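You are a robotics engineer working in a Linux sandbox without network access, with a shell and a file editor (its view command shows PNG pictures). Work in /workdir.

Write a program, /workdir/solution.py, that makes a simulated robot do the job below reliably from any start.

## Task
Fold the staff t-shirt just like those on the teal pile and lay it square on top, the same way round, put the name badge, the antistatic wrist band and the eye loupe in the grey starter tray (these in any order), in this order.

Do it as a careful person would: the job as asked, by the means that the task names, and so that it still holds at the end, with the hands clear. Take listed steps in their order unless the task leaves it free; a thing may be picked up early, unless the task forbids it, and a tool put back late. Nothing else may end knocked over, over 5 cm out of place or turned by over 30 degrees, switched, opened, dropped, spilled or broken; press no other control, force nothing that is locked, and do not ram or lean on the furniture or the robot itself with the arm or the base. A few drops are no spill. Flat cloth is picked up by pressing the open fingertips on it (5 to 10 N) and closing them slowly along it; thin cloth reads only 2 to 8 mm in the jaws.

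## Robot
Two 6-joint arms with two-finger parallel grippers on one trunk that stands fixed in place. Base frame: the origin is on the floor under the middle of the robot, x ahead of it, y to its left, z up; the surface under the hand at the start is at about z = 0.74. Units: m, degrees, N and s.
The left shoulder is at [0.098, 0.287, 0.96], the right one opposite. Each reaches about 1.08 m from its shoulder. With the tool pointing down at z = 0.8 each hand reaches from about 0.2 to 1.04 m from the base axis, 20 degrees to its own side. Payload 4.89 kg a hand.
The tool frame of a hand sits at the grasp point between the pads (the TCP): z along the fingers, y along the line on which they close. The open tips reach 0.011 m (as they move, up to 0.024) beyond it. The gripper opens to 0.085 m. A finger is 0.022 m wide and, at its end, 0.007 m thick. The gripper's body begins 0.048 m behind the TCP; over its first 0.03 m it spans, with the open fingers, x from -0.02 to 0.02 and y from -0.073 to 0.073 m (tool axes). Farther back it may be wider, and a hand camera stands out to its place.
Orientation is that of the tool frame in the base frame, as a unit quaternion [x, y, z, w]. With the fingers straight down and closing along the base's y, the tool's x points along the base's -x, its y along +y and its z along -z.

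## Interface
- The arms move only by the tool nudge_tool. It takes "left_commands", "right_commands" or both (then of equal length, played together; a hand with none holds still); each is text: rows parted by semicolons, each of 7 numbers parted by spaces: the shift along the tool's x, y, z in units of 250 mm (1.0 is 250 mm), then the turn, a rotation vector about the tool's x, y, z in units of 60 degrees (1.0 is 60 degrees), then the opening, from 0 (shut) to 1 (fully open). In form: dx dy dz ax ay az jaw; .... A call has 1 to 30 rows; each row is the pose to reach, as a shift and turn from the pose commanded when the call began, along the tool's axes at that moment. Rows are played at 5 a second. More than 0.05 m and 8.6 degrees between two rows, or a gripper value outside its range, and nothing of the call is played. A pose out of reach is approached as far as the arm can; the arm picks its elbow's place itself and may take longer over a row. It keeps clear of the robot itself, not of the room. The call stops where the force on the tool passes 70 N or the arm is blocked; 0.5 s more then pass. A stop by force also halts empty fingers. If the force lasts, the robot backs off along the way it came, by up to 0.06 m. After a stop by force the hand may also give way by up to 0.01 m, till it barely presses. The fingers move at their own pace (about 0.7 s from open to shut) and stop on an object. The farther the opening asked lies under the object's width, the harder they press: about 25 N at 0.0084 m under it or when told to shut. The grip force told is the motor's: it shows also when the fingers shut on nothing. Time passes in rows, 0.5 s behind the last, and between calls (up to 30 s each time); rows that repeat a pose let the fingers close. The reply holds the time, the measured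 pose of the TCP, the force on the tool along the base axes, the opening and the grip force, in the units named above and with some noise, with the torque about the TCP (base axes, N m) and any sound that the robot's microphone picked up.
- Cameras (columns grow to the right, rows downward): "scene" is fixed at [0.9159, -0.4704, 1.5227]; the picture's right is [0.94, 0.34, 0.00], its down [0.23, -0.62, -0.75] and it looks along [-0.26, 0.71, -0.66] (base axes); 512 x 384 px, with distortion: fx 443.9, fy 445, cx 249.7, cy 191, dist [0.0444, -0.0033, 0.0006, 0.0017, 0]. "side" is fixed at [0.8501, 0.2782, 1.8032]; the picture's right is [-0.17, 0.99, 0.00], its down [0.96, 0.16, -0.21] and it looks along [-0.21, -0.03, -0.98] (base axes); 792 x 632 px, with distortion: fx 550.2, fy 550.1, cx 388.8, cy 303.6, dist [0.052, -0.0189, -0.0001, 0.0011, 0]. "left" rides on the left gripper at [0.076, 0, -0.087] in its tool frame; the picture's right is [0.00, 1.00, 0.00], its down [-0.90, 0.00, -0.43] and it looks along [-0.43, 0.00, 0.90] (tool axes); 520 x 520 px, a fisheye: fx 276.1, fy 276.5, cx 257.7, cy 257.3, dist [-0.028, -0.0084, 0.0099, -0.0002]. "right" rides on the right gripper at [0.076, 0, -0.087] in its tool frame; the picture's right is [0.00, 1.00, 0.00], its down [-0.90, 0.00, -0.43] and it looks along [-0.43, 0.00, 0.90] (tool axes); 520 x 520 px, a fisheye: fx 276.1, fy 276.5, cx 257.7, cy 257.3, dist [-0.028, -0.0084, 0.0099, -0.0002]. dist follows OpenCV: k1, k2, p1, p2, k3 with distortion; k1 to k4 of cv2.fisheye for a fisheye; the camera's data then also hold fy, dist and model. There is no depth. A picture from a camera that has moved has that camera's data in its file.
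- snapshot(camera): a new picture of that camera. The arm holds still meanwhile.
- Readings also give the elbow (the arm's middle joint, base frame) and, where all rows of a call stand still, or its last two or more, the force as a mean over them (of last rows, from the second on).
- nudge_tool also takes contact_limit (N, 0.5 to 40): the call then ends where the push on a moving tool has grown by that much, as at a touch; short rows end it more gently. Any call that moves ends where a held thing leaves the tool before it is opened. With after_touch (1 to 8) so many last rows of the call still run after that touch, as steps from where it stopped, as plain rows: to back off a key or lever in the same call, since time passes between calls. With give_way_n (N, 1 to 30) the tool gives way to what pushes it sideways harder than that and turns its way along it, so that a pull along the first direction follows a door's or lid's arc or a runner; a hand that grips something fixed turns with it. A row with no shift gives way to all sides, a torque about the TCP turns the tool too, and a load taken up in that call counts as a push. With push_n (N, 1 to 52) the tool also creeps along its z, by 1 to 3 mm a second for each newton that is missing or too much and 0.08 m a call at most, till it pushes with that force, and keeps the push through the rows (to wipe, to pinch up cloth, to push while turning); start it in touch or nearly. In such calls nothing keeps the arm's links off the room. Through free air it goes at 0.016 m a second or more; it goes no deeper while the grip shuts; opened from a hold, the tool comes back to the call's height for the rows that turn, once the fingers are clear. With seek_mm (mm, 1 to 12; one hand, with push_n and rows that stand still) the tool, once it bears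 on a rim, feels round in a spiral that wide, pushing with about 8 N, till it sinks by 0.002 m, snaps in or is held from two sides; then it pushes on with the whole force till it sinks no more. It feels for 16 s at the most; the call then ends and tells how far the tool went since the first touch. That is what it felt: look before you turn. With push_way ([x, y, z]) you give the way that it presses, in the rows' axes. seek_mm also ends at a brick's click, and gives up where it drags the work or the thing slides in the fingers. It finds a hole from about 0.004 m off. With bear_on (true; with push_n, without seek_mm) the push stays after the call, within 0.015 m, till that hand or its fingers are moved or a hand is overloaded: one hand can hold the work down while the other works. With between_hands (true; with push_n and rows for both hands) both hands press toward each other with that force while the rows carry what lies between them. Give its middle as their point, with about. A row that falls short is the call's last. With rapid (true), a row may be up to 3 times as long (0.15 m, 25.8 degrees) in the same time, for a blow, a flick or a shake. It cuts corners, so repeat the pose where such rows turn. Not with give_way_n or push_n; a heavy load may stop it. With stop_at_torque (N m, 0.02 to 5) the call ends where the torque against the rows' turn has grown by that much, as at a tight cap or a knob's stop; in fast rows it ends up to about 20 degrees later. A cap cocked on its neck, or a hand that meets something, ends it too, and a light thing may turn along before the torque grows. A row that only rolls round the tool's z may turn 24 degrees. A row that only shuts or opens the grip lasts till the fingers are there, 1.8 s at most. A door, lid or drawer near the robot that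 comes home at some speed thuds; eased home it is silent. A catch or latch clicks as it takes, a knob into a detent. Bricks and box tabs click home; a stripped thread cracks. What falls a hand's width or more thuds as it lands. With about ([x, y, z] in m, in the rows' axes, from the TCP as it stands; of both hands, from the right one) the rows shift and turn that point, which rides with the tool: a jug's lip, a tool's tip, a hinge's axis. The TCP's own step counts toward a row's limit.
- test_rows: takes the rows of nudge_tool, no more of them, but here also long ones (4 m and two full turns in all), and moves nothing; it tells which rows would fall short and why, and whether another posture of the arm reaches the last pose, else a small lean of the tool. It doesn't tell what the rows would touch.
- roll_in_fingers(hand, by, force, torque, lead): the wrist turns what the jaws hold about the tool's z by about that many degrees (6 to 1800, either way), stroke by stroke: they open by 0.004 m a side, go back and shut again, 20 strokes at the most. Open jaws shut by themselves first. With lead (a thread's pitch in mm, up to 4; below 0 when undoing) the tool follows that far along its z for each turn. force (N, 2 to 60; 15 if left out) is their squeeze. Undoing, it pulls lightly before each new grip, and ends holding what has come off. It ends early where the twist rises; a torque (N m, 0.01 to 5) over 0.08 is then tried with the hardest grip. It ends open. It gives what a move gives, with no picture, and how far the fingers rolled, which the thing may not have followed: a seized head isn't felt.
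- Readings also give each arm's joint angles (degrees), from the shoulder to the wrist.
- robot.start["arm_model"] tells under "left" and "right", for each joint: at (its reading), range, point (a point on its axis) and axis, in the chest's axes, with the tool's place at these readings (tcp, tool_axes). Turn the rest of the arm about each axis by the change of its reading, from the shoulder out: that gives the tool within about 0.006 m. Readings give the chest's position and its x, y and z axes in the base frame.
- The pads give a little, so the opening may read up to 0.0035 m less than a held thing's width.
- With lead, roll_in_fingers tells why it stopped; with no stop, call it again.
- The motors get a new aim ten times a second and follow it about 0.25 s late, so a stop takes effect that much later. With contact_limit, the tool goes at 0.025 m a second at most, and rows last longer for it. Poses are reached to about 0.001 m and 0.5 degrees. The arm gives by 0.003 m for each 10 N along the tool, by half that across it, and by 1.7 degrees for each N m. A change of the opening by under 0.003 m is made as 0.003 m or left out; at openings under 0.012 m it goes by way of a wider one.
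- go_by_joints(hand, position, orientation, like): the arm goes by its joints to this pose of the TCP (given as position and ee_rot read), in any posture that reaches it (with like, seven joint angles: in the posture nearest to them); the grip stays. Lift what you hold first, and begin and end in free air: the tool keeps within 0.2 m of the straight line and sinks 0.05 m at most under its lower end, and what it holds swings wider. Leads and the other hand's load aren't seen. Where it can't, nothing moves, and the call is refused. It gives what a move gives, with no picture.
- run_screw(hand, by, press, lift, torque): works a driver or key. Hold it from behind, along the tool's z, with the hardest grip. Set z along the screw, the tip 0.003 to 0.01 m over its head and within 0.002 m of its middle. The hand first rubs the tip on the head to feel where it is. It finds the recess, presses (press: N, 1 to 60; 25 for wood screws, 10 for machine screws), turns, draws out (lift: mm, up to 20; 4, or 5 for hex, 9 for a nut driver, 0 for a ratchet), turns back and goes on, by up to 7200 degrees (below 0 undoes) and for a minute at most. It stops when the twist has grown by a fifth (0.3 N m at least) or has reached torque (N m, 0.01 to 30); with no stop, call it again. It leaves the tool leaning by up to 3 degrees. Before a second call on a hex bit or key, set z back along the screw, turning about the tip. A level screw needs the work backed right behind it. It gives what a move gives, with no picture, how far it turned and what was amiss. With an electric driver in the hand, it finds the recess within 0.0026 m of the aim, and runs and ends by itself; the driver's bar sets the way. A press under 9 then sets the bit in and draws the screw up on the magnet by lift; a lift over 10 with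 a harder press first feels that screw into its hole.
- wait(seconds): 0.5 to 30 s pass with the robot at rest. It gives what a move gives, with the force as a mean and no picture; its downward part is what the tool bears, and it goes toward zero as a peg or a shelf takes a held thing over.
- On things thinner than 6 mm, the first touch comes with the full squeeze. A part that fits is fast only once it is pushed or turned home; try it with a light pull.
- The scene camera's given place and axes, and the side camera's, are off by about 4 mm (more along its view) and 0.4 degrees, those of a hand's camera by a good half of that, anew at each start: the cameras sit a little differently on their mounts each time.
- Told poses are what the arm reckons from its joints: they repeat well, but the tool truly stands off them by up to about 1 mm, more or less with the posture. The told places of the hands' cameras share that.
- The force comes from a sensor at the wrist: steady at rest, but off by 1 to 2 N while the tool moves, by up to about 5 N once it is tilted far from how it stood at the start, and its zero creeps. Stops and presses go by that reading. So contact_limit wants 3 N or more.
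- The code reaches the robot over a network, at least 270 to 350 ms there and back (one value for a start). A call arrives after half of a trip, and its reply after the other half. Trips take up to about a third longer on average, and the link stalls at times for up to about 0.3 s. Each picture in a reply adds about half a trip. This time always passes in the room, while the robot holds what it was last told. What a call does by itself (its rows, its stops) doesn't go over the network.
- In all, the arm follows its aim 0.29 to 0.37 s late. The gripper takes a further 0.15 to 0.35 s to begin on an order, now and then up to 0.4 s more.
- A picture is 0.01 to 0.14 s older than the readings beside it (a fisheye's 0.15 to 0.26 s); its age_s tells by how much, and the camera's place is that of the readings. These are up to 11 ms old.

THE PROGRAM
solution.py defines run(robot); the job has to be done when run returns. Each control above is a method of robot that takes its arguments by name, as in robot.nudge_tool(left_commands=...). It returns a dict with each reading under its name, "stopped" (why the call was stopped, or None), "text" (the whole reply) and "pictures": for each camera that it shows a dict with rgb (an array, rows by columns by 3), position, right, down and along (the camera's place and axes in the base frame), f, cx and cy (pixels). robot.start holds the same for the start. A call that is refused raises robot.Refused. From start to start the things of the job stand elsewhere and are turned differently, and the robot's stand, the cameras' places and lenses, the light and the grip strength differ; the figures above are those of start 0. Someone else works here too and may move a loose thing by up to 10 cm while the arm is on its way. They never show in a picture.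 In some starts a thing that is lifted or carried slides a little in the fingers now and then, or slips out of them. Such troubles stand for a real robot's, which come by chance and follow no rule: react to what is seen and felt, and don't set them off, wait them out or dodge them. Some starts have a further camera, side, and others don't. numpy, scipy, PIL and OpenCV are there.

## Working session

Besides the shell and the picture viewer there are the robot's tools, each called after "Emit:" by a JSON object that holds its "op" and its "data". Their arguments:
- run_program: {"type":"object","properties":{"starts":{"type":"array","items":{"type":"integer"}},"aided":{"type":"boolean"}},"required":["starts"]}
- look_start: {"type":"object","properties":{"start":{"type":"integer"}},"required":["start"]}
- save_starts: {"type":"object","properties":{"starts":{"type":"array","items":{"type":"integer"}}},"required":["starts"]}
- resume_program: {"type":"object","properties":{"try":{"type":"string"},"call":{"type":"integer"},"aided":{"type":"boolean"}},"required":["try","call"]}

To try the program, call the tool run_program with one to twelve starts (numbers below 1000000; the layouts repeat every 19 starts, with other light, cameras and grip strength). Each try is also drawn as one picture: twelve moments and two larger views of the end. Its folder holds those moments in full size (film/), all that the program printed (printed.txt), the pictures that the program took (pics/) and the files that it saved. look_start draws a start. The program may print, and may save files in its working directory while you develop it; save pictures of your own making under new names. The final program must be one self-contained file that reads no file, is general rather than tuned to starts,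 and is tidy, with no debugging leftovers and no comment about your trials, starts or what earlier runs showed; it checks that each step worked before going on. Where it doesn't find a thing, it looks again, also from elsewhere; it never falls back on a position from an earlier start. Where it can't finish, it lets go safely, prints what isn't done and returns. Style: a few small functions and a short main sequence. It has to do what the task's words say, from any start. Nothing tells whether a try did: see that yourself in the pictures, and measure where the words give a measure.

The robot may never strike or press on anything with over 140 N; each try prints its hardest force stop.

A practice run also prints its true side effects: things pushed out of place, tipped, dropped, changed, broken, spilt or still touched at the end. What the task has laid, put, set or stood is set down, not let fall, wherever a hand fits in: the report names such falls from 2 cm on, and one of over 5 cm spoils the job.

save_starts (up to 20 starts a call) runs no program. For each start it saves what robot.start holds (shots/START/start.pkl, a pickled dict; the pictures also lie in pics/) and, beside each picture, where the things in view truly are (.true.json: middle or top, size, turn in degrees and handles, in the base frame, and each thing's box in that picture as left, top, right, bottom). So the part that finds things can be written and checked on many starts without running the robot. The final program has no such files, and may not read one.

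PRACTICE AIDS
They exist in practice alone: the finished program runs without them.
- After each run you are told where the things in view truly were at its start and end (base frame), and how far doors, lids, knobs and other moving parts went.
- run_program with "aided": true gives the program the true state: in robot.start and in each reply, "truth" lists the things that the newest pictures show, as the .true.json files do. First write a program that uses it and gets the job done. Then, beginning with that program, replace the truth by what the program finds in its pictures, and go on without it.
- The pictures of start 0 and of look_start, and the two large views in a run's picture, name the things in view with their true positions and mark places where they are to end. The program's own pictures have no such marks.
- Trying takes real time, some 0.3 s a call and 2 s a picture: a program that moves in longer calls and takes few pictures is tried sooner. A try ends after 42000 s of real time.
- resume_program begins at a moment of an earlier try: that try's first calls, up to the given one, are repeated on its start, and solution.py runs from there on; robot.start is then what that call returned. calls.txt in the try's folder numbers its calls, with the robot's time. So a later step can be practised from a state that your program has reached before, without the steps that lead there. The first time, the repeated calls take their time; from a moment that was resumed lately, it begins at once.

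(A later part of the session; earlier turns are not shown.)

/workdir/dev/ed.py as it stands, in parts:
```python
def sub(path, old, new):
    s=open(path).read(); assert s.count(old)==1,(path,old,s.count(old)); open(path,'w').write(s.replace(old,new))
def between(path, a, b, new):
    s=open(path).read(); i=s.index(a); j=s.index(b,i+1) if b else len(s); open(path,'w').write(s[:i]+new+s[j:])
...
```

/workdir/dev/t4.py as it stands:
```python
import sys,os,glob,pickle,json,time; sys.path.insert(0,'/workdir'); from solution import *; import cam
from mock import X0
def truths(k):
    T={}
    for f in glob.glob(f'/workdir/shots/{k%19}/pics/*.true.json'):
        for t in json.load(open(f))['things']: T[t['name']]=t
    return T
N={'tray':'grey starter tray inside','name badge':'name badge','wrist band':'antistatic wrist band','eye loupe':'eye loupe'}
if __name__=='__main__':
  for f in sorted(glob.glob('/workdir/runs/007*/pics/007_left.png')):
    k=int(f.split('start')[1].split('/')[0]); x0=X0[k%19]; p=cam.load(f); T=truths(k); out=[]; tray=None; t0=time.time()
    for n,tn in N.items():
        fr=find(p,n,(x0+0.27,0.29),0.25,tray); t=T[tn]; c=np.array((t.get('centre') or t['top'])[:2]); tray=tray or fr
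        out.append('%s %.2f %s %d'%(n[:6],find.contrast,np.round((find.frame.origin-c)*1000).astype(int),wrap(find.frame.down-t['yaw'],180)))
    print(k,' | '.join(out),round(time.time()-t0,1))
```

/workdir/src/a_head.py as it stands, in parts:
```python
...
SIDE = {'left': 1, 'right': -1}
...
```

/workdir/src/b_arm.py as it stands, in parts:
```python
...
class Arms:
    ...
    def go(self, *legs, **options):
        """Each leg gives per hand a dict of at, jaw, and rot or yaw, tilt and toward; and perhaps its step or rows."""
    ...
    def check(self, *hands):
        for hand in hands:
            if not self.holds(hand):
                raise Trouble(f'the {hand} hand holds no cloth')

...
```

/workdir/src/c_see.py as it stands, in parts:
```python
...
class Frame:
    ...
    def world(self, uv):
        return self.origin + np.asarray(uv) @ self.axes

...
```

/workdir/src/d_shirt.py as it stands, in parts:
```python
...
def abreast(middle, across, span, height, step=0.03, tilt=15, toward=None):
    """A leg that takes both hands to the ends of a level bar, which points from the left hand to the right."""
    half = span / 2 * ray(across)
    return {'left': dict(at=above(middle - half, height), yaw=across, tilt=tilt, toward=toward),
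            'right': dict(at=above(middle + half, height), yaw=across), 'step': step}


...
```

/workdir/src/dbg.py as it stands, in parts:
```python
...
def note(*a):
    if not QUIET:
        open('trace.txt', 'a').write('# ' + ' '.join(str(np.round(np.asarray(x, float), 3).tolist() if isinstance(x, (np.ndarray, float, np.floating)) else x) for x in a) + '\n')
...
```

```bash
cd /workdir; cat src/c_see.py
```

```text
# ---------------------------------------------------------------- seeing

def project(picture, points):
    """Pixels of base-frame points in a hand camera's fisheye picture."""
    d = points - picture['position']
    x, y, z = d @ picture['right'], d @ picture['down'], d @ picture['along']
    r = np.hypot(x, y) + 1e-9
    t = np.arctan2(r, z)
    scale = t * np.polyval([*picture['dist'][::-1], 1], t * t) / r
    return picture['cx'] + picture['f'] * x * scale, picture['cy'] + picture['fy'] * y * scale


class View:
    """A picture laid on a level plane: rows run along x and columns along y."""

    def __init__(self, picture, height=0.004, low=(0.1, -1.0), high=(1.35, 0.62), cell=CELL):
        self.picture, self.low, self.cell = picture, np.array(low), cell
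        self.xy = np.stack(np.meshgrid(*[np.arange(a, b, cell) for a, b in zip(low, high)], indexing='ij'), -1)
        u, v = project(picture, np.dstack([self.xy, np.full(self.xy.shape[:2], TABLE + height)]))
        rgb = cv2.GaussianBlur(picture['rgb'].astype(np.float32), (0, 0), 0.6)
        self.rgb = cv2.remap(rgb, u.astype(np.float32), v.astype(np.float32), cv2.INTER_LINEAR) + 2
        du, dv = (u - picture['cx']) / picture['f'], (v - picture['cy']) / picture['fy']
        self.seen = (np.hypot(du, dv) < 1.02) & (u > 2) & (u < rgb.shape[1] - 3) & (v > 2) \
            & ((dv < 0.1) | (dv < 0.45) & (np.abs(du) < 0.3))
        self.tone = self.rgb / bench_colour(picture)

    def index(self, xy):
        return np.moveaxis((np.asarray(xy) - self.low) / self.cell, -1, 0)

    def sample(self, image, xy):
        return ndimage.map_coordinates(image.astype(np.float32), self.index(xy), order=1, mode='nearest')

    def teal(self):
        red, green, blue = np.moveaxis(self.tone, -1, 0)
        return self.seen & (blue > 1.3 * red) & (blue > 1.04 * green) & (blue < 1.6 * green) & (green > 1.12 * red)

    def patches(self, without=False):
        """All teal patches, with their print and their folds' shadows filled in."""
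        mask = ndimage.binary_fill_holes(morph(self.teal() & ~np.asarray(without), cv2.MORPH_CLOSE, 2))
        return morph(mask, cv2.MORPH_OPEN, 2)

    def cloth(self, without=False):
        return largest(self.patches(without))

    def lettering(self, cloth):
        """Points of the white and of the yellow line of the print."""
        red, _, blue = np.moveaxis(self.tone, -1, 0)
        inside = morph(cloth, cv2.MORPH_ERODE, 5)
        bright = inside & (red > 1.9 * np.median(red[cloth]))
        return self.xy[bright & (blue > 0.95 * red)], self.xy[bright & (blue < 0.75 * red)]


def bench_colour(picture):
    """The colour of the bright, unclipped, cream parts of a picture: its white balance and exposure."""
    rgb = cv2.blur(picture['rgb'], (5, 5))[::4, ::4].reshape(-1, 3).astype(float) + 2
    red, green, blue = rgb.T
    cream = (rgb.max(1) < 252) & (red > 0.85 * green) & (red < 1.22 * green) & (blue < 0.97 * green) & (green > 60)
    if cream.sum() < 50:
        return np.array([200.0, 190.0, 160.0])
    return np.median(rgb[cream & (green >= np.median(green[cream]))], axis=0)


def morph(mask, operation, radius):
    disc = cv2.getStructuringElement(cv2.MORPH_ELLIPSE, (2 * radius + 1,) * 2)
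    return cv2.morphologyEx(mask.astype(np.uint8), operation, disc) > 0


def largest(mask):
    labels, count = ndimage.label(mask)
    return labels == 1 + np.argmax(np.bincount(labels.ravel())[1:]) if count else mask


def depth_inside(view, mask):
    """Signed distance to a mask's outline, positive inside."""
    return (ndimage.distance_transform_edt(mask) - ndimage.distance_transform_edt(~mask) - (mask - 0.5)) * view.cell


class Frame:
    """Where a shirt lies: the point between its collar's tips, and the heading from there to its hem."""

    def __init__(self, origin, down):
        self.origin, self.down = np.array(origin, float), down
        self.axes = np.array([ray(down - 90), ray(down)])

    def world(self, uv):
        return self.origin + np.asarray(uv) @ self.axes

    def local(self, xy):
        return (np.asarray(xy) - self.origin) @ self.axes.T


def mirrored(corners):
    return [(-u, v) for u, v in corners[::-1]]


def match_outline(view, cloth, blind, corners, guess, shift, turn, unseen=0.008):
    """Fit a stretch of the shirt's outline to the cloth's; returns its Frame and the mean miss."""
    points, depths = [], []
    for a, b in zip(np.array(corners[:-1]), np.array(corners[1:])):
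        inward = unit([a[1] - b[1], b[0] - a[0]])
        for t in np.linspace(0, 1, int(np.linalg.norm(b - a) / 0.012) + 3)[1:-1]:
            points += [a + (b - a) * t + inward * depth for depth in (-0.008, 0.008)]
            depths += [-0.008, 0.008]
    middle = np.mean(points, axis=0)
    points, depth = np.array(points) - middle, np.where(blind, np.nan, depth_inside(view, cloth))
    centre, down, step = guess.world(middle), guess.down, 0.012
    while step > 0.0005:
        grid = np.arange(-shift, shift + 1e-6, step)
        centres = centre + np.stack(np.meshgrid(grid, grid), -1).reshape(-1, 1, 2)
        trials = []
        for angle in down + np.arange(-turn, turn + 1e-6, step * 250):
            rows, columns = np.rint(view.index(centres + Frame((0, 0), angle).world(points))).astype(int)
            found = depth[rows.clip(0, depth.shape[0] - 1), columns.clip(0, depth.shape[1] - 1)]
            miss = np.nan_to_num(np.minimum(np.abs(found - depths), 0.02), nan=unseen).mean(1)
            trials.append((miss.min(), angle, *centres[miss.argmin(), 0]))
        miss, down, *centre = min(trials)
        shift, turn, step = step, step * 250, step / 3
    return Frame(centre - Frame((0, 0), down).world(middle), down), miss


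def front_edge(view):
    """The x at which the bench top begins."""
    red, green, _ = np.moveaxis(view.tone, -1, 0)
    top = view.seen & (green > 0.6) & (red < 1.15 * green) | view.teal()
    share = (top - 0.5 * view.seen)[:, np.abs(view.xy[0, :, 1]) < 0.4].sum(1)
    return view.xy[np.convolve(share, [1] * 12 + [-1] * 12, 'same').argmax(), 0, 0]


def lobe(view, cloth, allowed):
    """A spot just inside the cloth's most protruding part, and the heading across that part."""
    bulk = depth_inside(view, cloth) > 0.7 * depth_inside(view, cloth).max()
    out = ndimage.distance_transform_edt(~bulk) * cloth * allowed
    if not out.any():
        raise Trouble('the shirt is not to be seen')
    return tip_of(view, cloth, view.xy[np.unravel_index(out.argmax(), out.shape)])


def cuff_of(view, cloth, blind):
    """The tip of a sleeve that lies open, if there is one."""
    if cloth.sum() * view.cell ** 2 < 0.1:
        return None
    guess = Frame(view.xy[cloth].mean(0), 0)
    fitted = [(*match_outline(view, cloth, blind, corners, guess, 0.42, 180, 0.02), side)
              for corners, side in ((SLEEVE, 1), (mirrored(SLEEVE), -1))]
    shirt, miss, side = min(fitted, key=lambda fit: fit[1])
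    note('sleeve', miss); cuff_of.miss = miss, shirt.world(SLEEVE if side > 0 else mirrored(SLEEVE))  # DBG
    return tip_of(view, cloth, shirt.world((side * (CUFF_TOP[0] + 0.03), CUFF_TOP[1]))) if miss < 0.0085 else None


def tip_of(view, cloth, toward):
    """A spot just inside the end of the cloth that is nearest to a place, and the heading across that end."""
    points = view.xy[cloth]
    if not len(points):
        raise Trouble('the shirt is not to be seen')
    end = points[np.linalg.norm(points - toward, axis=1).argmin()]
    inward = unit(points[np.linalg.norm(points - end, axis=1) < 0.05].mean(0) - end)
    return end + 0.018 * inward, heading(inward) + 90


def printed_patch(view):
    """The teal patch that shows the most print."""
    labels, _ = ndimage.label(view.patches())
    patches = [labels == i for i in np.nonzero(np.bincount(labels.ravel()) * view.cell ** 2 > 0.03)[0] if i]
    if not any(all(map(len, view.lettering(patch))) for patch in patches):
        raise Trouble('the pile is not to be seen')
    return max(patches, key=lambda patch: len(view.lettering(patch)[0]))


def middle_of_pile(picture):
    view = View(picture, 0.04)
    return view.xy[printed_patch(view)].mean(0)


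def edge(frame, points, axis, sign, span):
    """Where cloth ends along one axis of a frame (the top end if sign is 1), at both ends of a span of the other."""
    local, stations = frame.local(points), np.linspace(*span, 15)
    ends = [(s, sign * np.max(sign * local[close, axis]))
            for s in stations if (close := np.abs(local[:, 1 - axis] - s) < 0.004).any()]
    if len(ends) < 8:
        raise Trouble('an edge of the shirt is not where it should be')
    slope, offset, *_ = stats.theilslopes(*np.transpose(ends)[::-1], method='joint')
    return offset + slope * np.array(span)


class Pile:
    """The pile's top: its height, its size and a Frame at its middle that points from collar to fold."""

    def __init__(self, picture, height):
        view = View(picture, height - 0.005)
        mask = printed_patch(view)
        white, yellow = (points.mean(0) for points in view.lettering(mask))
        centre, _, angle = cv2.minAreaRect(view.xy[mask].astype(np.float32))
        self.frame = Frame(centre, angle + 90 * round((heading(yellow - white) - angle) / 90))
        self.height, self.size = height, np.ptp(self.frame.local(view.xy[mask]), axis=0)
        self.follow(picture, centre)
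        self.home = self.frame

    def follow(self, picture, guess):
        """Find the pile again near a place, by its sides and its fold."""
        view = View(picture, self.height - 0.005)
        outline = np.array([(1, -0.7), (1, 1), (-1, 1), (-1, -0.7)]) * self.size / 2
        self.frame, miss = match_outline(view, view.patches(), ~view.seen, outline, Frame(guess, self.frame.down), 0.12, 15)
        note('pile', miss)  # DBG

    def covers(self, xy, margin):
        return (np.abs(self.frame.local(xy)) < self.size / 2 + margin).all(-1)
```

```bash
cd /workdir; cat src/e_things.py src/f_main.py; cat dev/ed.py dev/build.py
```

```text
# ---------------------------------------------------------------- the small things

class Thing(NamedTuple):
    width: float      # between the jaws
    height: float
    mark: tuple       # size of the part by which it is recognised
    contrast: float   # how much that part stands out at least
    slot: tuple = ()  # its place in the tray


TRAY = Thing(0.13, 0.03, (0.138, 0.198), 0.45)
THINGS = {'name badge': Thing(0.024, 0.016, (0.024, 0.07), 0.63, (-0.029, -0.048)),
          'wrist band': Thing(0.056, 0.019, (0.056, 0.056), 0.3, (0.014, 0.012)),
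          'eye loupe': Thing(0.037, 0.034, (0.024, 0.024), 0.5, (-0.016, 0.065))}
CARRY = 0.04          # how high above its place in the tray a small thing is carried


def likeness(view, name, in_tray):
    """How much each spot looks like this thing's mark."""
    red, green, blue = np.moveaxis(view.tone, -1, 0)
    if name == 'wrist band':
        return np.clip((blue / green - 1.2) / 0.5, 0, 1)
    if name == 'eye loupe':
        return np.clip((blue / red - 1.17) / 0.08, 0, 1) * np.clip(green / 0.15 - 2, 0, 1) * (blue > green)
    if in_tray:
        return 2 * np.log(ndimage.grey_closing(green, 7))
    coolness = np.where((green < 1.12 * red) & (green > 0.3), blue / red, 1)
    if name == 'name badge':
        coolness /= cv2.medianBlur(np.clip(150 * coolness, 1, 255).astype(np.uint8), 71) / 150
    return np.clip((coolness - 1.02) / 0.08, 0, 1)


def stencil(name, angle, cell):
    """Weights that compare a thing's mark, turned by an angle, with what lies around it."""
    size = np.array(THINGS.get(name, TRAY).mark)
    half = int((np.hypot(*size) / 2 + 0.012) / cell)
    grid = np.stack(np.mgrid[-half:half + 1, -half:half + 1], -1) * cell
    out = (np.abs(Frame((0, 0), angle).local(grid)) - size / 2).max(-1)
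    if size[0] == size[1]:
        out = np.linalg.norm(grid, axis=-1) - size[0] / 2
    if name == 'wrist band':
        out = np.maximum(out, -0.006 - out)
    inside, around = out <= 0, (out > 0) & (out < 0.01)
    return inside / inside.sum() - around / around.sum()


def find(picture, name, centre, reach, tray=None, in_tray=False):
    """The Frame of a thing within reach of a place, outside a tray or in it; None if it is not there."""
    thing, cell = THINGS.get(name, TRAY), 0.001 if name in THINGS else CELL
    view = View(picture, thing.height, np.subtract(centre, reach + 0.11), np.add(centre, reach + 0.11), cell)
    score = likeness(view, name, in_tray).astype(np.float32) * view.seen
    allowed = (np.abs(view.xy - centre) < reach).all(-1)
    if tray:
        out = (np.abs(tray.local(view.xy)) - np.array(TRAY.mark) / 2).max(-1)
        allowed &= out < -0.01 if in_tray else out > 0.008
    trials = []
    for angle in range(0, 180, 2) if thing.mark[0] < thing.mark[1] else [90]:
        contrast = cv2.GaussianBlur(cv2.filter2D(score, -1, stencil(name, angle, cell)), (0, 0), 1) * allowed
        trials.append((contrast.max(), angle, *view.xy.reshape(-1, 2)[contrast.argmax()]))
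    contrast, angle, *middle = max(trials)
    find.contrast, find.frame = contrast, Frame(middle, angle)  # DBG
    note(name, in_tray, contrast, np.array(middle), angle)  # DBG
    return Frame(middle, angle) if contrast > thing.contrast else None


def survey_things(arms, front):
    """The tray, and each thing that is not in it with its Frame, or None if it is not seen from anywhere."""
    for x, y, height in (0.27, 0.26, 0.3), (0.16, 0.2, 0.24), (0.36, 0.2, 0.24):
        picture = arms.look('left', (front + x, y), height)
        tray, outside = find(picture, 'tray', (front + 0.3, 0.29), 0.24), dict.fromkeys(THINGS)
        for name in THINGS if tray else ():
            outside[name] = find(picture, name, (front + 0.27, 0.29), 0.25, tray)
            if not outside[name] and find(picture, name, tray.origin, 0.11, tray, in_tray=True):
                del outside[name]
        if not outside or any(outside.values()):
            break
    return tray, outside


def holding(thing, xy, floor, yaw, tilt, lean):
    """The pose of a hand that has a thing between its pads, with the fingertips just clear of the floor."""
    rot = tool(yaw, tilt, yaw) * Rotation.from_euler('x', lean, degrees=True)
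    across, closing, along = rot.as_matrix().T
    low = 0.002 + 0.011 * abs(across[2]) + (thing.width / 2 + 0.012) * abs(closing[2])
    return above(xy, floor + thing.height / 2) + along * (low - thing.height / 2) / along[2], rot


def plan_carry(name, lying, tray, turn):
    """The least leaning pair of poses in which the left hand can take a thing and set it in the tray."""
    thing = THINGS[name]
    yaws = [lying.down - 180, lying.down] if thing.mark[0] < thing.mark[1] else [turn - 90]
    choices = [(abs(tilt) + 3 * abs(lean) + abs(yaw + 90) / 10, yaw, tilt, lean)
               for yaw in yaws for tilt in range(-54, 1, 3) for lean in range(-21, 22, 3)]
    for _, yaw, tilt, lean in sorted(choices):
        take = holding(thing, lying.origin, 0, yaw, tilt, lean)
        put = holding(thing, tray.world(thing.slot), 0.004, tray.down - 180, tilt, lean)
        if all(fits('left', p + [0, 0, lift], rot) for p, rot in (take, put) for lift in (0, 0.1)):
            return take, put
    raise Trouble(f'the {name} is out of reach')


def approach(arms, name, lying, tray, turn):
    """Hover over a thing until it is seen to lie where the hand is about to take it; returns the two poses."""
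    for _ in range(3):
        (p, rot), _ = plan_carry(name, lying, tray, turn)
        arms.go({'left': dict(at=p - rot.apply([0, 0, 0.02]) + [0, 0, 0.1], rot=rot, jaw=1)}, {'rows': 2})
        was, lying = lying, find(arms.picture('left'), name, lying.origin, 0.12, tray)
        if not lying:
            break
        if np.linalg.norm(lying.origin - was.origin) < 0.02:
            return plan_carry(name, lying, tray, turn)
    raise Trouble(f'the {name} is no longer where it was')


def set_down(arms, p, rot):
    """Carry the held thing over a pose and lower it until it touches; returns how far above the pose that was."""
    arms.go({'left': dict(at=[*arms.place('left')[:2], p[2] + CARRY], rot=arms.rot('left')), 'step': 0.02},
            {'left': dict(at=p + [0, 0, CARRY], rot=rot), 'step': 0.025}, {'rows': 2})
    arms.go({'left': dict(at=p - [0, 0, 0.004], rot=rot), 'step': 0.004}, contact_limit=3.5)
    return arms.place('left')[2] - p[2]


def put_in_tray(arms, name, lying, tray, turn):
    width = THINGS[name].width
    take, put = approach(arms, name, lying, tray, turn)
    arms.go({'left': dict(at=take[0] + [0, 0, 0.04], rot=take[1], jaw=min(1, (width + 0.026) / 0.085)), 'rows': 4})
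    if arms.go({'left': dict(at=take[0], rot=take[1]), 'step': 0.005}, contact_limit=6):
        raise Trouble(f'something is in the way of the fingers at the {name}')
    arms.go({'left': dict(jaw=(width - 0.012) / 0.085), 'rows': 4})
    if abs(arms.width('left') - width) > 0.008:
        raise Trouble(f'the {name} is not in the jaws')
    if set_down(arms, *put) > 0.02:
        set_down(arms, *take)
        raise Trouble(f'something is in the way of the {name} in the tray')
    arms.let_go('left', opening=(width + 0.012) / 0.085)


def fill_tray(arms, front):
    """Put the small things in the tray; returns the names of those that are not seen in it in the end."""
    tries = dict.fromkeys(THINGS, 0)
    while True:
        tray, outside = survey_things(arms, front)
        name = min((name for name in outside if outside[name] and tries[name] < 5), key=tries.get, default=None)
        if not name:
            return list(outside)
        try:
            put_in_tray(arms, name, outside[name], tray, (0, 0, 40, -40, 75)[tries[name]])
        except Trouble as trouble:
            print(f'{name}: {trouble}')
            arms.let_go('left', opening=min(1, max(arms.width('left'), THINGS[name].width) / 0.085 + 0.15))
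        tries[name] += 1


# ---------------------------------------------------------------- the job

import os  # DBG
START = int(os.getcwd().split('start')[-1]) if 'start' in os.getcwd() else 0  # DBG
V = dict(goal=0.305, wrap=0.035, turn=45, lean=21)  # DBG


def tried(step, *arguments):
    """Run a step; returns whether it worked, and tells why if it did not."""
    try:
        step(*arguments)
        return True
    except Trouble as trouble:
        print(f'{step.__name__}: {trouble}')
        return False


def fold_shirt(arms, bench):
    """Fold the shirt onto the pile, starting afresh after a mishap; returns whether that worked."""
    for _ in range(4):
        if tried(fold_onto_pile, arms, bench):
            return True
        any(tried(put_down, arms, bench) for _ in range(2))
        if arms.state['time_s'] > 130: break  # DBG
    return False


def run(robot):
    arms, undone = Arms(robot), ['t-shirt', 'pile', *THINGS]
    try:
        bench = Bench(arms)
        if fold_shirt(arms, bench):
            undone.remove('t-shirt')
        if any(tried(move_pile, arms, bench.pile, bench.pile.home.origin) for _ in range(2)):
            undone.remove('pile')
        report(arms, bench.pile, 'home')  # DBG
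        outside = fill_tray(arms, bench.front)
        undone = [name for name in undone if name in outside or name not in THINGS]
    except Trouble as trouble:
        print(trouble)
        tried(arms.let_go, *SIDE)
    print(f'Not in place: {", ".join(undone)}.' if undone else 'The job is done.')
def sub(path, old, new):
    s=open(path).read(); assert s.count(old)==1,(path,old,s.count(old)); open(path,'w').write(s.replace(old,new))
def between(path, a, b, new):
    s=open(path).read(); i=s.index(a); j=s.index(b,i+1) if b else len(s); open(path,'w').write(s[:i]+new+s[j:])
c='/workdir/src/c_see.py'; d='/workdir/src/d_shirt.py'; b='/workdir/src/b_arm.py'; x='/workdir/src/x6.py'; m='/workdir/dev/m1.py'
import sys,re
def build(parts,final=False,out='/workdir/solution.py'):
    s=''.join(open('/workdir/src/'+p+'.py').read() for p in parts)
    if final:
        s=re.sub(r'# DBG-BEGIN.*?# DBG-END\n\n\n','',s,flags=re.S)
        s=''.join(l for l in s.splitlines(True) if not l.rstrip().endswith('# DBG'))
    open(out,'w').write(s.rstrip()+'\n')
if __name__=='__main__':
    a=sys.argv[1:]; final='--final' in a; a=[x for x in a if x!='--final']; build(['a_head','dbg']+a,final)
```

```bash
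cd /workdir; grep -n -i "force\|blocked" runs/04[2-7]_*/trace.txt | grep -v "contact_limit" | cut -c1-330 | head -10; cat dev/m1.py | head -120
```

```text
runs/042_start532/trace.txt:148:   t=330.6/9600 l[0.448, 0.299, 1.105] f[0.1, -0.5, -1.5] w42.5 r[0.389, -0.43, 0.773] f[0.1, 0.3, 1.1] w86.9  stopped in row 22 (right hand): the force on the tool passed its limit at 76 N (the readings are from after the stop); t
"""Dry run of the shirt's motions with made-up sightings; with --rec writes src/x8.py, which has the robot test the paths."""
import sys,os; sys.path.insert(0,'/workdir'); import solution as S, numpy as np, cam, inspect
from mock import Mock,X0
from t4 import truths,N
os.makedirs('/tmp/mock',exist_ok=True); os.chdir('/tmp/mock'); S.QUIET=True; S.show=lambda *a,**k:None; S.fill_tray=lambda *a:[]; S.report=lambda a,p,t:S.survey(a,p.frame.origin+[0.02,0],0.38); S.fold_on_pile=lambda p,q,l:dict(left=l,right=l)
S.log=lambda *a:print('    ',*[np.round(x,3) if not isinstance(x,str) else x for x in a]) if a[0] in('x',) else None
PY={1:-.619,2:-.596,10:-.617,13:-.618,15:-.605,16:-.627,17:-.564,18:-.534}
sp=S.slide_pile; play=S.Arms.play; REC=[]
def rec(a,paths,**o):
    who=[f.function for f in inspect.stack()[1:6] if f.function not in('go','rec','slide','<lambda>')][:2]
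    n=len(next(iter(paths.values()))); idx=np.unique(np.linspace(0,n-1,min(n,12)).astype(int))
    if who[0]!='press' and set(f.function for f in inspect.stack()[1:8])&set(os.environ.get('ONLY','run').split(',')):
        out={}
        for h in S.SIDE:
            P=[(a.place(h),a.rot(h))]+[paths[h][i][:2] if h in paths else (a.place(h),a.rot(h)) for i in idx]
            out[h]=[np.round([*(p-r.apply([0,0,S.TIP])),*r.as_quat()],3).tolist() for p,r in P]
        REC.append((k,'/'.join(who),out))
    return play(a,paths,**o)
S.Arms.play=rec
for k in [int(a) for a in sys.argv[1:] if a[0]!='-']:
    k%=19; m=Mock(k,'--rec' in sys.argv); x0=m.x0; T=truths(k); own=T['teal staff t-shirt']['own_corners']; st={}
    S.front_edge=lambda v:x0
    S.find=lambda p,n,*a,**kw:S.Frame((T[N[n]].get('centre') or T[N[n]]['top'])[:2],T[N[n]]['yaw']%180)
    S.lobe=lambda v,c,a:(np.array(own[2][:2]),145)
    S.cuff_of=lambda *a:None
    def tip(v,c,t):
        if t[1]==9: return np.array([min(x0+0.25,0.74),0.03]),10
        f=st['flat']; return (f.world((0.338,0.192)),f.down) if f.local(t)[1]<0.4 else (f.world((0.222,0.68)),f.down+45)
    S.tip_of=lambda v,c,t:(np.array([t[0]+0.12,t[1]-0.09]),0) if t[0]<max(x0+0.055,0.38) and t[1]!=9 else tip(v,c,t)
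    def mo(v,c,b,p,g,s,t): st['n']=st.get('n',0)+1; st['flat']=g; return g,0
    S.match_outline=mo
    S.View.cloth=lambda s,w=None:np.ones(s.seen.shape,bool); S.log=S.log
    S.View.lettering=lambda s,c:[np.zeros((100*(st['n']%2),2))]*2
    S.printed_patch=lambda v:np.linalg.norm(v.xy-[x0+.23,-.63],axis=-1)<.1
    def init(s,*p): s.height=0.039; s.frame=S.Frame((x0+.226+float(os.environ.get('DX',0)),PY.get(k,-.634)),181); s.size=np.array([.283,.353]); s.home=s.frame
    S.Pile.__init__=init
    def slide(a,p,g): st['goal']=g; sp(a,p,g)
    S.slide_pile=slide
    def locate(s,v,w): s.frame=S.Frame(w,181)
    S.Pile.follow=locate
    S.edge=lambda f,p,ax,sg,span:np.array([1,1])*sg*(0.143 if p is not None else float(os.environ.get('HALF',0.126)) if ax==0 else st['len']/2)
    def fo(s,v,c,g):
        st['len']={0:0.67,0.67:0.382,0.382:0.248}[st.get('len',0)]
        s.frame=g; s.points=None; s.widths=np.array([.27,.27]); s.length=st['len']; s.skew=s.sticking=0
    S.Folded.__init__=fo
    S.V.update(eval(os.environ.get('VAR','{}')))
    print('== start',k,x0); S.run(m); print('time',round(m.t),'calls',m.n)
if '--rec' in sys.argv:
    open('/workdir/src/x8.py','w').write('REC = '+repr(REC)+'''
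import re, os
def run(robot):
    s = robot.start
    part = 0
    for k, who, out in REC:
        c = {}
        for h, P in out.items():
            back = Rotation.from_quat(s[h + '_ee_rot']).inv()
            c[h + '_commands'] = '; '.join(' '.join('%.4f' % v for v in [*back.apply(np.array(p[:3]) - s[h + '_position']) / 0.25, *(back * Rotation.from_quat(p[3:])).as_rotvec(degrees=True) / 60, 0.5]) for p in P)
        try:
            t = robot.test_rows(**c)['text']
        except robot.Refused as e:
            t = 'REFUSED short ' + str(e)
        open('trace.txt', 'a').write(repr((k, who, t, out['left'][-1][:3], out['right'][-1][:3])) + '\\n')
''')
    print(len(REC))
```

```bash
cd /workdir; grep -v "^        own" runs/042_start532/trace.txt | tail -22 | cut -c1-420; tail -25 runs/042_start532/printed.txt | cut -c1-250; grep -n "" runs/042_start532/calls.txt | tail -8 | cut -c1-600
```

```text
# tray False 0.713 [0.738, 0.256] 74
# name badge False 0.307 [0.837, 0.321] 130
# name badge True 1.101 [0.697, 0.212] 74
# wrist band False 0.0 [0.467, 0.258] 90
# wrist band True 0.674 [0.757, 0.259] 90
# eye loupe False 0.904 [0.586, 0.391] 90
   t=425.9/10051 l[0.586, 0.389, 0.888] f[-0.3, 0.6, -0.9] w85.1 r[0.691, -0.64, 1.144] f[-0.2, 0.5, 0.4] w85.1  
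# eye loupe False 0.906 [0.586, 0.391] 90
   t=428.2/10055 l[0.585, 0.39, 0.806] f[-0.4, -0.6, -0.4] w63.3 r[0.691, -0.64, 1.144] f[-0.5, 0.8, -0.5] w85.1  
   t=430.7/10057 l[0.587, 0.39, 0.767] f[-0.5, 0.2, -1.1] w63.3 r[0.691, -0.64, 1.144] f[0.0, 0.8, -0.4] w85.1 {'contact_limit': 6} 
   t=433.1/10060 l[0.587, 0.39, 0.767] f[-0.4, 0.2, -1.2] w37.7 r[0.691, -0.64, 1.144] f[0.0, 0.4, -0.5] w85.1  
   t=436.5/10066 l[0.74, 0.322, 0.811] f[-0.5, 0.0, -0.9] w37.4 r[0.691, -0.641, 1.144] f[-0.5, 0.2, -0.8] w85.1  
   t=439.6/10072 l[0.74, 0.322, 0.774] f[-0.3, -0.1, -0.2] w37.4 r[0.691, -0.64, 1.144] f[-0.2, -0.1, -0.7] w85.1 {'contact_limit': 3.5} stopped in row 11 (left hand): the force on the tool changed by as much as was asked; the commanded pose now lies on the
   t=442.4/10076 l[0.738, 0.316, 0.864] f[-0.2, 0.9, -1.6] w48.8 r[0.691, -0.64, 1.144] f[-0.5, 0.2, -0.5] w85.1  
   t=446.5/10081 l[0.701, 0.26, 1.064] f[-0.1, 0.1, -1.6] w84.7 r[0.691, -0.64, 1.144] f[-0.5, 0.4, -1.0] w85.1  
# tray False 0.692 [0.738, 0.256] 74
# name badge False 0.317 [0.836, 0.318] 128
# name badge True 1.114 [0.698, 0.212] 74
# wrist band False 0.0 [0.755, 0.099] 90
# wrist band True 0.672 [0.757, 0.259] 90
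# eye loupe False 0.037 [0.786, 0.144] 90
# eye loupe True 0.876 [0.742, 0.324] 90
slid [0.003, 0.004] 181.0
pinch 6.7
pinch 5.2
diagonal 0.005 784
pinch 4.8
pinch 6.3
flat 0.005 91 crease [-0.133, -0.126]
pinch 5.2 4.8
strip 90 w [0.269, 0.264] l 0.671 skew -0.003 out 0.008
pinch 6.7 6.3
double 92 w [0.267, 0.281] l 0.36 skew -0.001 out 0.008
pinch 8.1 6.3
aside 90 w [0.274, 0.274] l 0.364 skew 0.0 out 0.006
slid [-0.001, 0.003] 181.3
slid [-0.008, 0.003] 182.0
pinch 7.8 4.1
past over [0.019, 0.034] [-0.003, 0.012] print [-0.014, -0.082]
pinch 4.8 8.1
laid over [0.013, -0.024] [0.001, 0.016] print [-0.01, 0.036]
move_pile: stopped in row 22 (right hand): the force on the tool passed its limit at 76 N (the readings are from after the stop); the commanded pose is now the measured one
slid [0.019, -0.011] 179.3
slid [0.022, -0.007] 180.3
home over [0.008, -0.012] [0.009, -0.003] print [-0.006, 0.023]
The job is done.
122:122 428.2 s nudge_tool
123:123 430.7 s nudge_tool
124:124 433.1 s nudge_tool
125:125 436.5 s nudge_tool
126:126 439.6 s nudge_tool
127:127 442.4 s nudge_tool
128:128 446.5 s nudge_tool
129:129 446.9 s snapshot
```

```bash
cd /workdir; sed -n '/^def slide_pile/,/^def move_pile/p' dev/d_shirt_042.py
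```

```text
def slide_pile(arms, pile, goal):
    """Push the pile squarely by its lowest shirt, with the open fingers, until it is seen at the goal."""
    for _ in range(3):
        off = pile.home.local(goal) - pile.home.local(pile.frame.origin)
        axis = np.argmax(np.abs(off) / PILE_PLAY)
        if abs(off[axis]) < PILE_PLAY[axis]:
            return
        way = np.sign(off[axis]) * pile.home.axes[axis]
        start, end = (pile.frame.origin + way * (shift - pile.size[axis] / 2) for shift in (-0.04, abs(off[axis]) - 0.007))
        rot = reaching('right', [above(start, 0.14), above(start, 0)], wrap(heading(way) - 45, 180) + 45, 18, heading(way))
        arms.go({'right': dict(at=above(start, 0.14), rot=rot, jaw=1)},
                {'right': dict(at=above(start, -0.005), rot=rot), 'step': 0.025},
                {'right': dict(at=above(end, -0.005), rot=rot), 'step': 0.015})
        arms.go(*[{'right': dict(at=above(end - way * 0.025, height), rot=rot)} for height in (-0.002, 0.14)])
        there = pile.frame.origin + way * abs(off[axis])
        pile.follow(arms.look('right', there + [0.02, 0], 0.36), there)
        log('slid', pile.frame.origin - goal, round(pile.frame.down, 1))  # DBG
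    if np.linalg.norm(pile.frame.origin - goal) > 0.035:
        raise Trouble('the pile does not slide')


def move_pile(arms, pile, goal):
```

```bash
cd /workdir; sed -n '140,156p' runs/042_start532/trace.txt | grep -v "^        own" | cut -c1-420; head -3 runs/042_start532/trace.txt | cut -c1-200; grep -n "^# bench" runs/042_start532/trace.txt; grep -n "^# PILE" runs/042_start532/trace.txt
```

```text
   t=315.6/9330 l[0.39, -0.314, 0.814] f[4.2, -0.6, 2.1] w4.4 r[0.387, -0.55, 0.82] f[1.1, 0.4, 2.1] w6.7  
   t=318.8/9472 l[0.402, -0.29, 0.891] f[2.2, 0.1, -0.2] w42.5 r[0.366, -0.551, 0.91] f[-0.4, 0.0, -0.4] w42.9  
   t=324.1/9477 l[0.448, 0.299, 1.104] f[0.9, -0.2, -1.1] w42.5 r[0.551, -0.433, 1.144] f[-0.6, 0.3, -0.5] w85.1  
# PILE laid [0.534, -0.432] 182.0 [0.28, 0.352] 0.038
   t=330.6/9600 l[0.448, 0.299, 1.105] f[0.1, -0.5, -1.5] w42.5 r[0.389, -0.43, 0.773] f[0.1, 0.3, 1.1] w86.9  stopped in row 22 (right hand): the force on the tool passed its limit at 76 N (the readings are from after the stop); t
   t=335.8/9757 l[0.448, 0.299, 1.104] f[-0.4, 0.2, -1.8] w42.5 r[0.474, -0.432, 0.757] f[-2.4, -0.4, 1.7] w85.1  
   t=337.7/9778 l[0.448, 0.299, 1.104] f[-0.3, 0.1, -1.7] w42.5 r[0.45, -0.433, 0.902] f[-0.7, 0.1, 0.0] w85.1  
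   t=340.6/9780 l[0.448, 0.299, 1.104] f[-0.2, 0.3, -1.8] w42.5 r[0.673, -0.43, 1.123] f[-0.5, 0.3, 0.0] w85.1  
# pile 0.007
   t=2.8/3 l[0.333, 0.451, 1.046] f[0.3, -0.2, -0.3] w85.1 r[0.546, -0.182, 1.264] f[0.3, 0.1, -0.3] w85.1  
        own [[0.545, -0.114, 0.744], [0.652, -0.095, 0.742], [0.55, -0.235, 0.752], [0.575, -0.048, 0.741]] neck [0.748, -0.153, 0.744] open 0.12 top 0.884 corners [[0.743, -0.194, 0.75], [0.709, -0.0
   t=6.8/8 l[0.701, 0.26, 1.064] f[0.3, -0.2, -0.5] w85.1 r[0.546, -0.182, 1.264] f[0.0, 0.1, 0.2] w85.1  
18:# bench 0.432 0.127 [0.652, -0.635] [0.28, 0.352] 0.038 lack 0.098
136:# PILE past [0.534, -0.432] 182.0 [0.28, 0.352] 0.038
147:# PILE laid [0.534, -0.432] 182.0 [0.28, 0.352] 0.038
168:# PILE home [0.674, -0.641] 180.333 [0.28, 0.352] 0.038
```

```bash
cd /workdir; cat > /tmp/e2.py <<'EOF'
from ed import *
e='/workdir/src/e_things.py'
between(e,"    yaws = [lying.down - 180","    for _, yaw, tilt, lean in sorted",'''    if thing.mark[0] < thing.mark[1]:
        costs = {yaw: abs(yaw + 90) / 10 for yaw in (lying.down - 180, lying.down)}
    else:
        costs = {yaw: abs(yaw + 90 - turn) + 1e4 * crowding(name, lying, yaw, others) for yaw in range(-180, 1, 15)}
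    choices = [(abs(tilt) + 3 * abs(lean) + cost, yaw, tilt, lean)
               for yaw, cost in costs.items() for tilt in range(-54, 1, 3) for lean in range(-21, 22, 3)]
''')
sub(b,"note('pinching', hand == 'left', p,","note('pinching', SIDE[hand], p,")
EOF
PYTHONPATH=dev python3 /tmp/e2.py && python3 dev/build.py b_arm c_see d_shirt e_things f_main && cd dev && python3 m1.py 0 1 2 3 4 5 6 7 8 9 10 11 12 13 14 15 16 17 18 2>&1 | cut -c1-200
```

```text
== start 0 0.425
     1 [ 0.511 -0.234  0.756] 0.0 0 24
     -1 [ 0.716 -0.234  0.756] 0.0 -3 24
fold_onto_pile: [ 0.57 -0.35  0.81] is out of reach for the left hand
clear_pile: the cloth is out of reach
Not in place: t-shirt.
time 301 calls 108
== start 1 0.425
     1 [ 0.511 -0.158  0.756] 0.0 0 24
     -1 [ 0.716 -0.158  0.756] 0.0 -3 24
The job is done.
time 285 calls 103
== start 2 0.225
     1 [ 0.411 -0.17   0.756] 0.0 0 24
     -1 [ 0.616 -0.17   0.756] 0.0 -3 24
The job is done.
time 266 calls 95
== start 3 0.425
     1 [ 0.511 -0.124  0.756] 0.0 0 24
     -1 [ 0.716 -0.124  0.756] 0.0 -3 24
The job is done.
time 253 calls 91
== start 4 0.325
     1 [ 0.411 -0.135  0.756] 0.0 0 24
     -1 [ 0.616 -0.135  0.756] 0.0 -3 24
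The job is done.
time 264 calls 95
== start 5 0.475
     1 [ 0.561 -0.124  0.756] 0.0 0 24
     -1 [ 0.767 -0.124  0.756] 0.0 -3 24
The job is done.
time 276 calls 100
== start 6 0.475
     1 [ 0.561 -0.2    0.756] 0.0 0 24
     -1 [ 0.767 -0.2    0.756] 0.0 -3 24
fold_onto_pile: [ 0.62 -0.32  0.81] is out of reach for the left hand
clear_pile: the cloth is out of reach
Not in place: t-shirt.
time 301 calls 108
== start 7 0.475
     1 [ 0.561 -0.177  0.756] 0.0 0 24
     -1 [ 0.767 -0.177  0.756] 0.0 -3 24
fold_onto_pile: [ 0.62 -0.29  0.81] is out of reach for the left hand
clear_pile: the cloth is out of reach
Not in place: t-shirt.
time 301 calls 108
== start 8 0.475
     1 [ 0.561 -0.23   0.756] 0.0 3 24
     -1 [ 0.767 -0.23   0.756] 0.0 0 24
fold_onto_pile: [ 0.62 -0.35  0.81] is out of reach for the left hand
clear_pile: the cloth is out of reach
Not in place: t-shirt.
time 304 calls 109
== start 9 0.425
     1 [ 0.511 -0.169  0.756] 0.0 0 24
     -1 [ 0.716 -0.169  0.756] 0.0 -3 24
The job is done.
time 286 calls 103
== start 10 0.425
     1 [ 0.511 -0.146  0.756] 0.0 0 24
     -1 [ 0.716 -0.146  0.756] 0.0 -3 24
The job is done.
time 284 calls 103
== start 11 0.325
  !! call 40 {'left trunk': 0.008} {'left': [0.37, 0.15, 0.78], 'right': [0.38, -0.48, 0.78]}
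  !! call 41 {'left trunk': 0.008} {'left': [0.36, 0.16, 0.86], 'right': [0.38, -0.48, 0.87]}
     1 [ 0.411 -0.178  0.756] 0.0 0 24
     -1 [ 0.616 -0.178  0.756] 0.0 -3 24
The job is done.
time 266 calls 95
== start 12 0.525
     1 [ 0.611 -0.125  0.756] 0.0 0 24
     -1 [ 0.817 -0.125  0.756] 0.0 -3 24
The job is done.
time 292 calls 105
== start 13 0.225
     1 [ 0.411 -0.135  0.756] 0.0 0 24
     -1 [ 0.616 -0.135  0.756] 0.0 -3 24
The job is done.
time 265 calls 95
== start 14 0.475
     1 [ 0.561 -0.124  0.756] 0.0 0 24
     -1 [ 0.767 -0.124  0.756] 0.0 -3 24
The job is done.
time 276 calls 100
== start 15 0.225
     1 [ 0.411 -0.238  0.756] 0.0 0 24
     -1 [ 0.616 -0.238  0.756] 0.0 -3 24
The job is done.
time 265 calls 94
== start 16 0.425
     1 [ 0.511 -0.132  0.756] 0.0 0 24
     -1 [ 0.716 -0.132  0.756] 0.0 -3 24
The job is done.
time 264 calls 95
== start 17 0.425
     1 [ 0.511 -0.189  0.756] 0.0 0 24
     -1 [ 0.716 -0.189  0.756] 0.0 -3 24
The job is done.
time 287 calls 103
== start 18 0.375
     1 [ 0.461 -0.124  0.756] 0.0 0 24
     -1 [ 0.667 -0.124  0.756] 0.0 -3 24
The job is done.
time 265 calls 95
```

```bash
cd /workdir; cat > /tmp/e3.py <<'EOF'
from ed import *
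between(d,"    arms.go(*[abreast(pile.frame.world((0, v)), across, span, pile.height + height, 0.02, 36","    arms.check('left', 'right')",'''    arms.go(abreast(pile.frame.world((0, max(levels.values()))), across, span, pile.height + 0.035, 0.02, 30),
            *[abreast(pile.frame.world((0, v)), across, span, pile.height + height, 0.02, 36, across - 55)
              for v, height in ((goal - 0.02, 0.032), (goal, 0.02))])
''')
EOF
PYTHONPATH=dev python3 /tmp/e3.py && python3 dev/build.py b_arm c_see d_shirt e_things f_main && cd dev && ONLY=lay_on_pile,draw_back,fold_shoulders,fold_hem python3 m1.py 0 15 12 6 8 18 13 17 --rec 2>&1 | cut -c1-200; python3 pair.py 14; cat paths.py
```

```text
== start 0 0.425
     1 [ 0.511 -0.234  0.756] 0.0 0 24
     -1 [ 0.716 -0.234  0.756] 0.0 -3 24
The job is done.
time 289 calls 103
== start 15 0.225
     1 [ 0.411 -0.238  0.756] 0.0 0 24
     -1 [ 0.616 -0.238  0.756] 0.0 -3 24
The job is done.
time 265 calls 94
== start 12 0.525
     1 [ 0.611 -0.125  0.756] 0.0 0 24
     -1 [ 0.817 -0.125  0.756] 0.0 -3 24
The job is done.
time 292 calls 105
== start 6 0.475
     1 [ 0.561 -0.2    0.756] 0.0 0 24
     -1 [ 0.767 -0.2    0.756] 0.0 -3 24
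The job is done.
time 289 calls 103
== start 8 0.475
     1 [ 0.561 -0.23   0.756] 0.0 3 24
     -1 [ 0.767 -0.23   0.756] 0.0 0 24
The job is done.
time 292 calls 104
== start 18 0.375
     1 [ 0.461 -0.124  0.756] 0.0 0 24
     -1 [ 0.667 -0.124  0.756] 0.0 -3 24
The job is done.
time 265 calls 95
== start 13 0.225
     1 [ 0.411 -0.135  0.756] 0.0 0 24
     -1 [ 0.616 -0.135  0.756] 0.0 -3 24
The job is done.
time 265 calls 95
== start 17 0.425
     1 [ 0.511 -0.189  0.756] 0.0 0 24
     -1 [ 0.716 -0.189  0.756] 0.0 -3 24
The job is done.
time 288 calls 103
152
0.054 (6, 0) 15 let_go/draw_back [0.293, -0.341, 0.844] [0.279, -0.584, 0.853]
0.054 (6, 7) 13 pinch/lay_on_pile [0.414, -0.108, 0.869] [0.605, -0.163, 0.871]
0.057 (6, 7) 15 pinch/lay_on_pile [0.413, -0.209, 0.866] [0.607, -0.264, 0.868]
0.06 (6, 7) 0 pinch/fold_hem [0.511, 0.086, 0.841] [0.718, 0.086, 0.841]
0.06 (6, 7) 8 lay_on_pile/fold_onto_pile [0.559, -0.232, 0.78] [0.766, -0.232, 0.78]
0.06 (6, 7) 8 pinch/lay_on_pile [0.559, -0.24, 0.788] [0.766, -0.24, 0.78]
0.06 (6, 7) 8 pinch/lay_on_pile [0.559, -0.232, 0.78] [0.766, -0.232, 0.78]
0.06 (6, 7) 13 pinch/fold_hem [0.411, 0.185, 0.841] [0.618, 0.185, 0.841]
0.061 (6, 7) 0 fold_hem/fold_onto_pile [0.51, 0.086, 0.773] [0.718, 0.086, 0.773]
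0.061 (6, 7) 0 pinch/lay_on_pile [0.511, -0.244, 0.78] [0.718, -0.244, 0.78]
0.061 (6, 7) 0 pinch/lay_on_pile [0.511, -0.244, 0.788] [0.718, -0.244, 0.78]
0.061 (6, 7) 6 fold_hem/fold_onto_pile [0.56, 0.12, 0.801] [0.767, 0.12, 0.801]
0.061 (6, 7) 6 pinch/fold_hem [0.561, 0.12, 0.841] [0.768, 0.12, 0.841]
0.061 (6, 7) 6 pinch/lay_on_pile [0.561, -0.21, 0.788] [0.768, -0.21, 0.78]
import sys,glob,re
R=[eval(l) for f in glob.glob(f'/workdir/runs/{sys.argv[1]}_start*/trace.txt') for l in open(f)]
for r in sorted(R,key=lambda r:(r[1],r[0])):
    if r[2]!='every row is in reach':
        print(r[0],r[1],' | '.join(re.sub(r' would fall short: row|\(\d is at the shoulder\)|; (no|another).*|short by | m and.*| hand','',l) for l in r[2].split('\n'))[:150],r[3],r[4])
print(len(R))
```

```bash
cd /workdir; cp solution.py /tmp/sol_full.py; python3 dev/build.py x8; ls runs | tail -1
```

```text
047_start626
```

Emit:
{"op": "run_program", "data": {"starts": [0], "aided": true}}

```text
start 0: the program ran to its end; ended at 57 s after 152 calls; force stops 0; side effects: none; picture: runs/048_start0/film.png
truly, at the start (base frame, m): teal staff t-shirt middle [0.64, -0.113, 0.784], its own corners (two of the hem, then the upper outer ends) [[0.545, -0.114, 0.744], [0.652, -0.095, 0.742], [0.55, -0.235, 0.752], [0.575, -0.048, 0.741]], the middle of its top edge [0.748, -0.153, 0.744], 12% lying open; name badge middle [0.488, 0.315, 0.748], turned 110.0 degrees; grey starter tray inside top [0.738, 0.256, 0.744], turned -106.0 degrees; antistatic wrist band middle [0.578, 0.315, 0.749], turned -102.0 degrees; eye loupe middle [0.587, 0.391, 0.757], turned -166.0 degrees
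truly, at the end (base frame, m): teal staff t-shirt middle [0.64, -0.113, 0.784], its own corners (two of the hem, then the upper outer ends) [[0.545, -0.114, 0.744], [0.652, -0.095, 0.742], [0.55, -0.235, 0.752], [0.575, -0.048, 0.741]], the middle of its top edge [0.748, -0.153, 0.744], 12% lying open; name badge middle [0.488, 0.315, 0.748], turned 110.0 degrees; grey starter tray inside top [0.738, 0.256, 0.744], turned -106.0 degrees; antistatic wrist band middle [0.578, 0.315, 0.749], turned -102.0 degrees; eye loupe middle [0.587, 0.391, 0.757], turned -166.0 degrees
```

```bash
cd /workdir; python3 dev/build.py b_arm c_see d_shirt e_things f_main; python3 dev/paths.py 048 | cut -c1-260
```

```text
15 let_go/draw_back left 7, 8, 9 (row 7: the arm would meet the other arm; 0.022 [0.315, -0.324, 0.895] [0.282, -0.587, 0.913]
152
```

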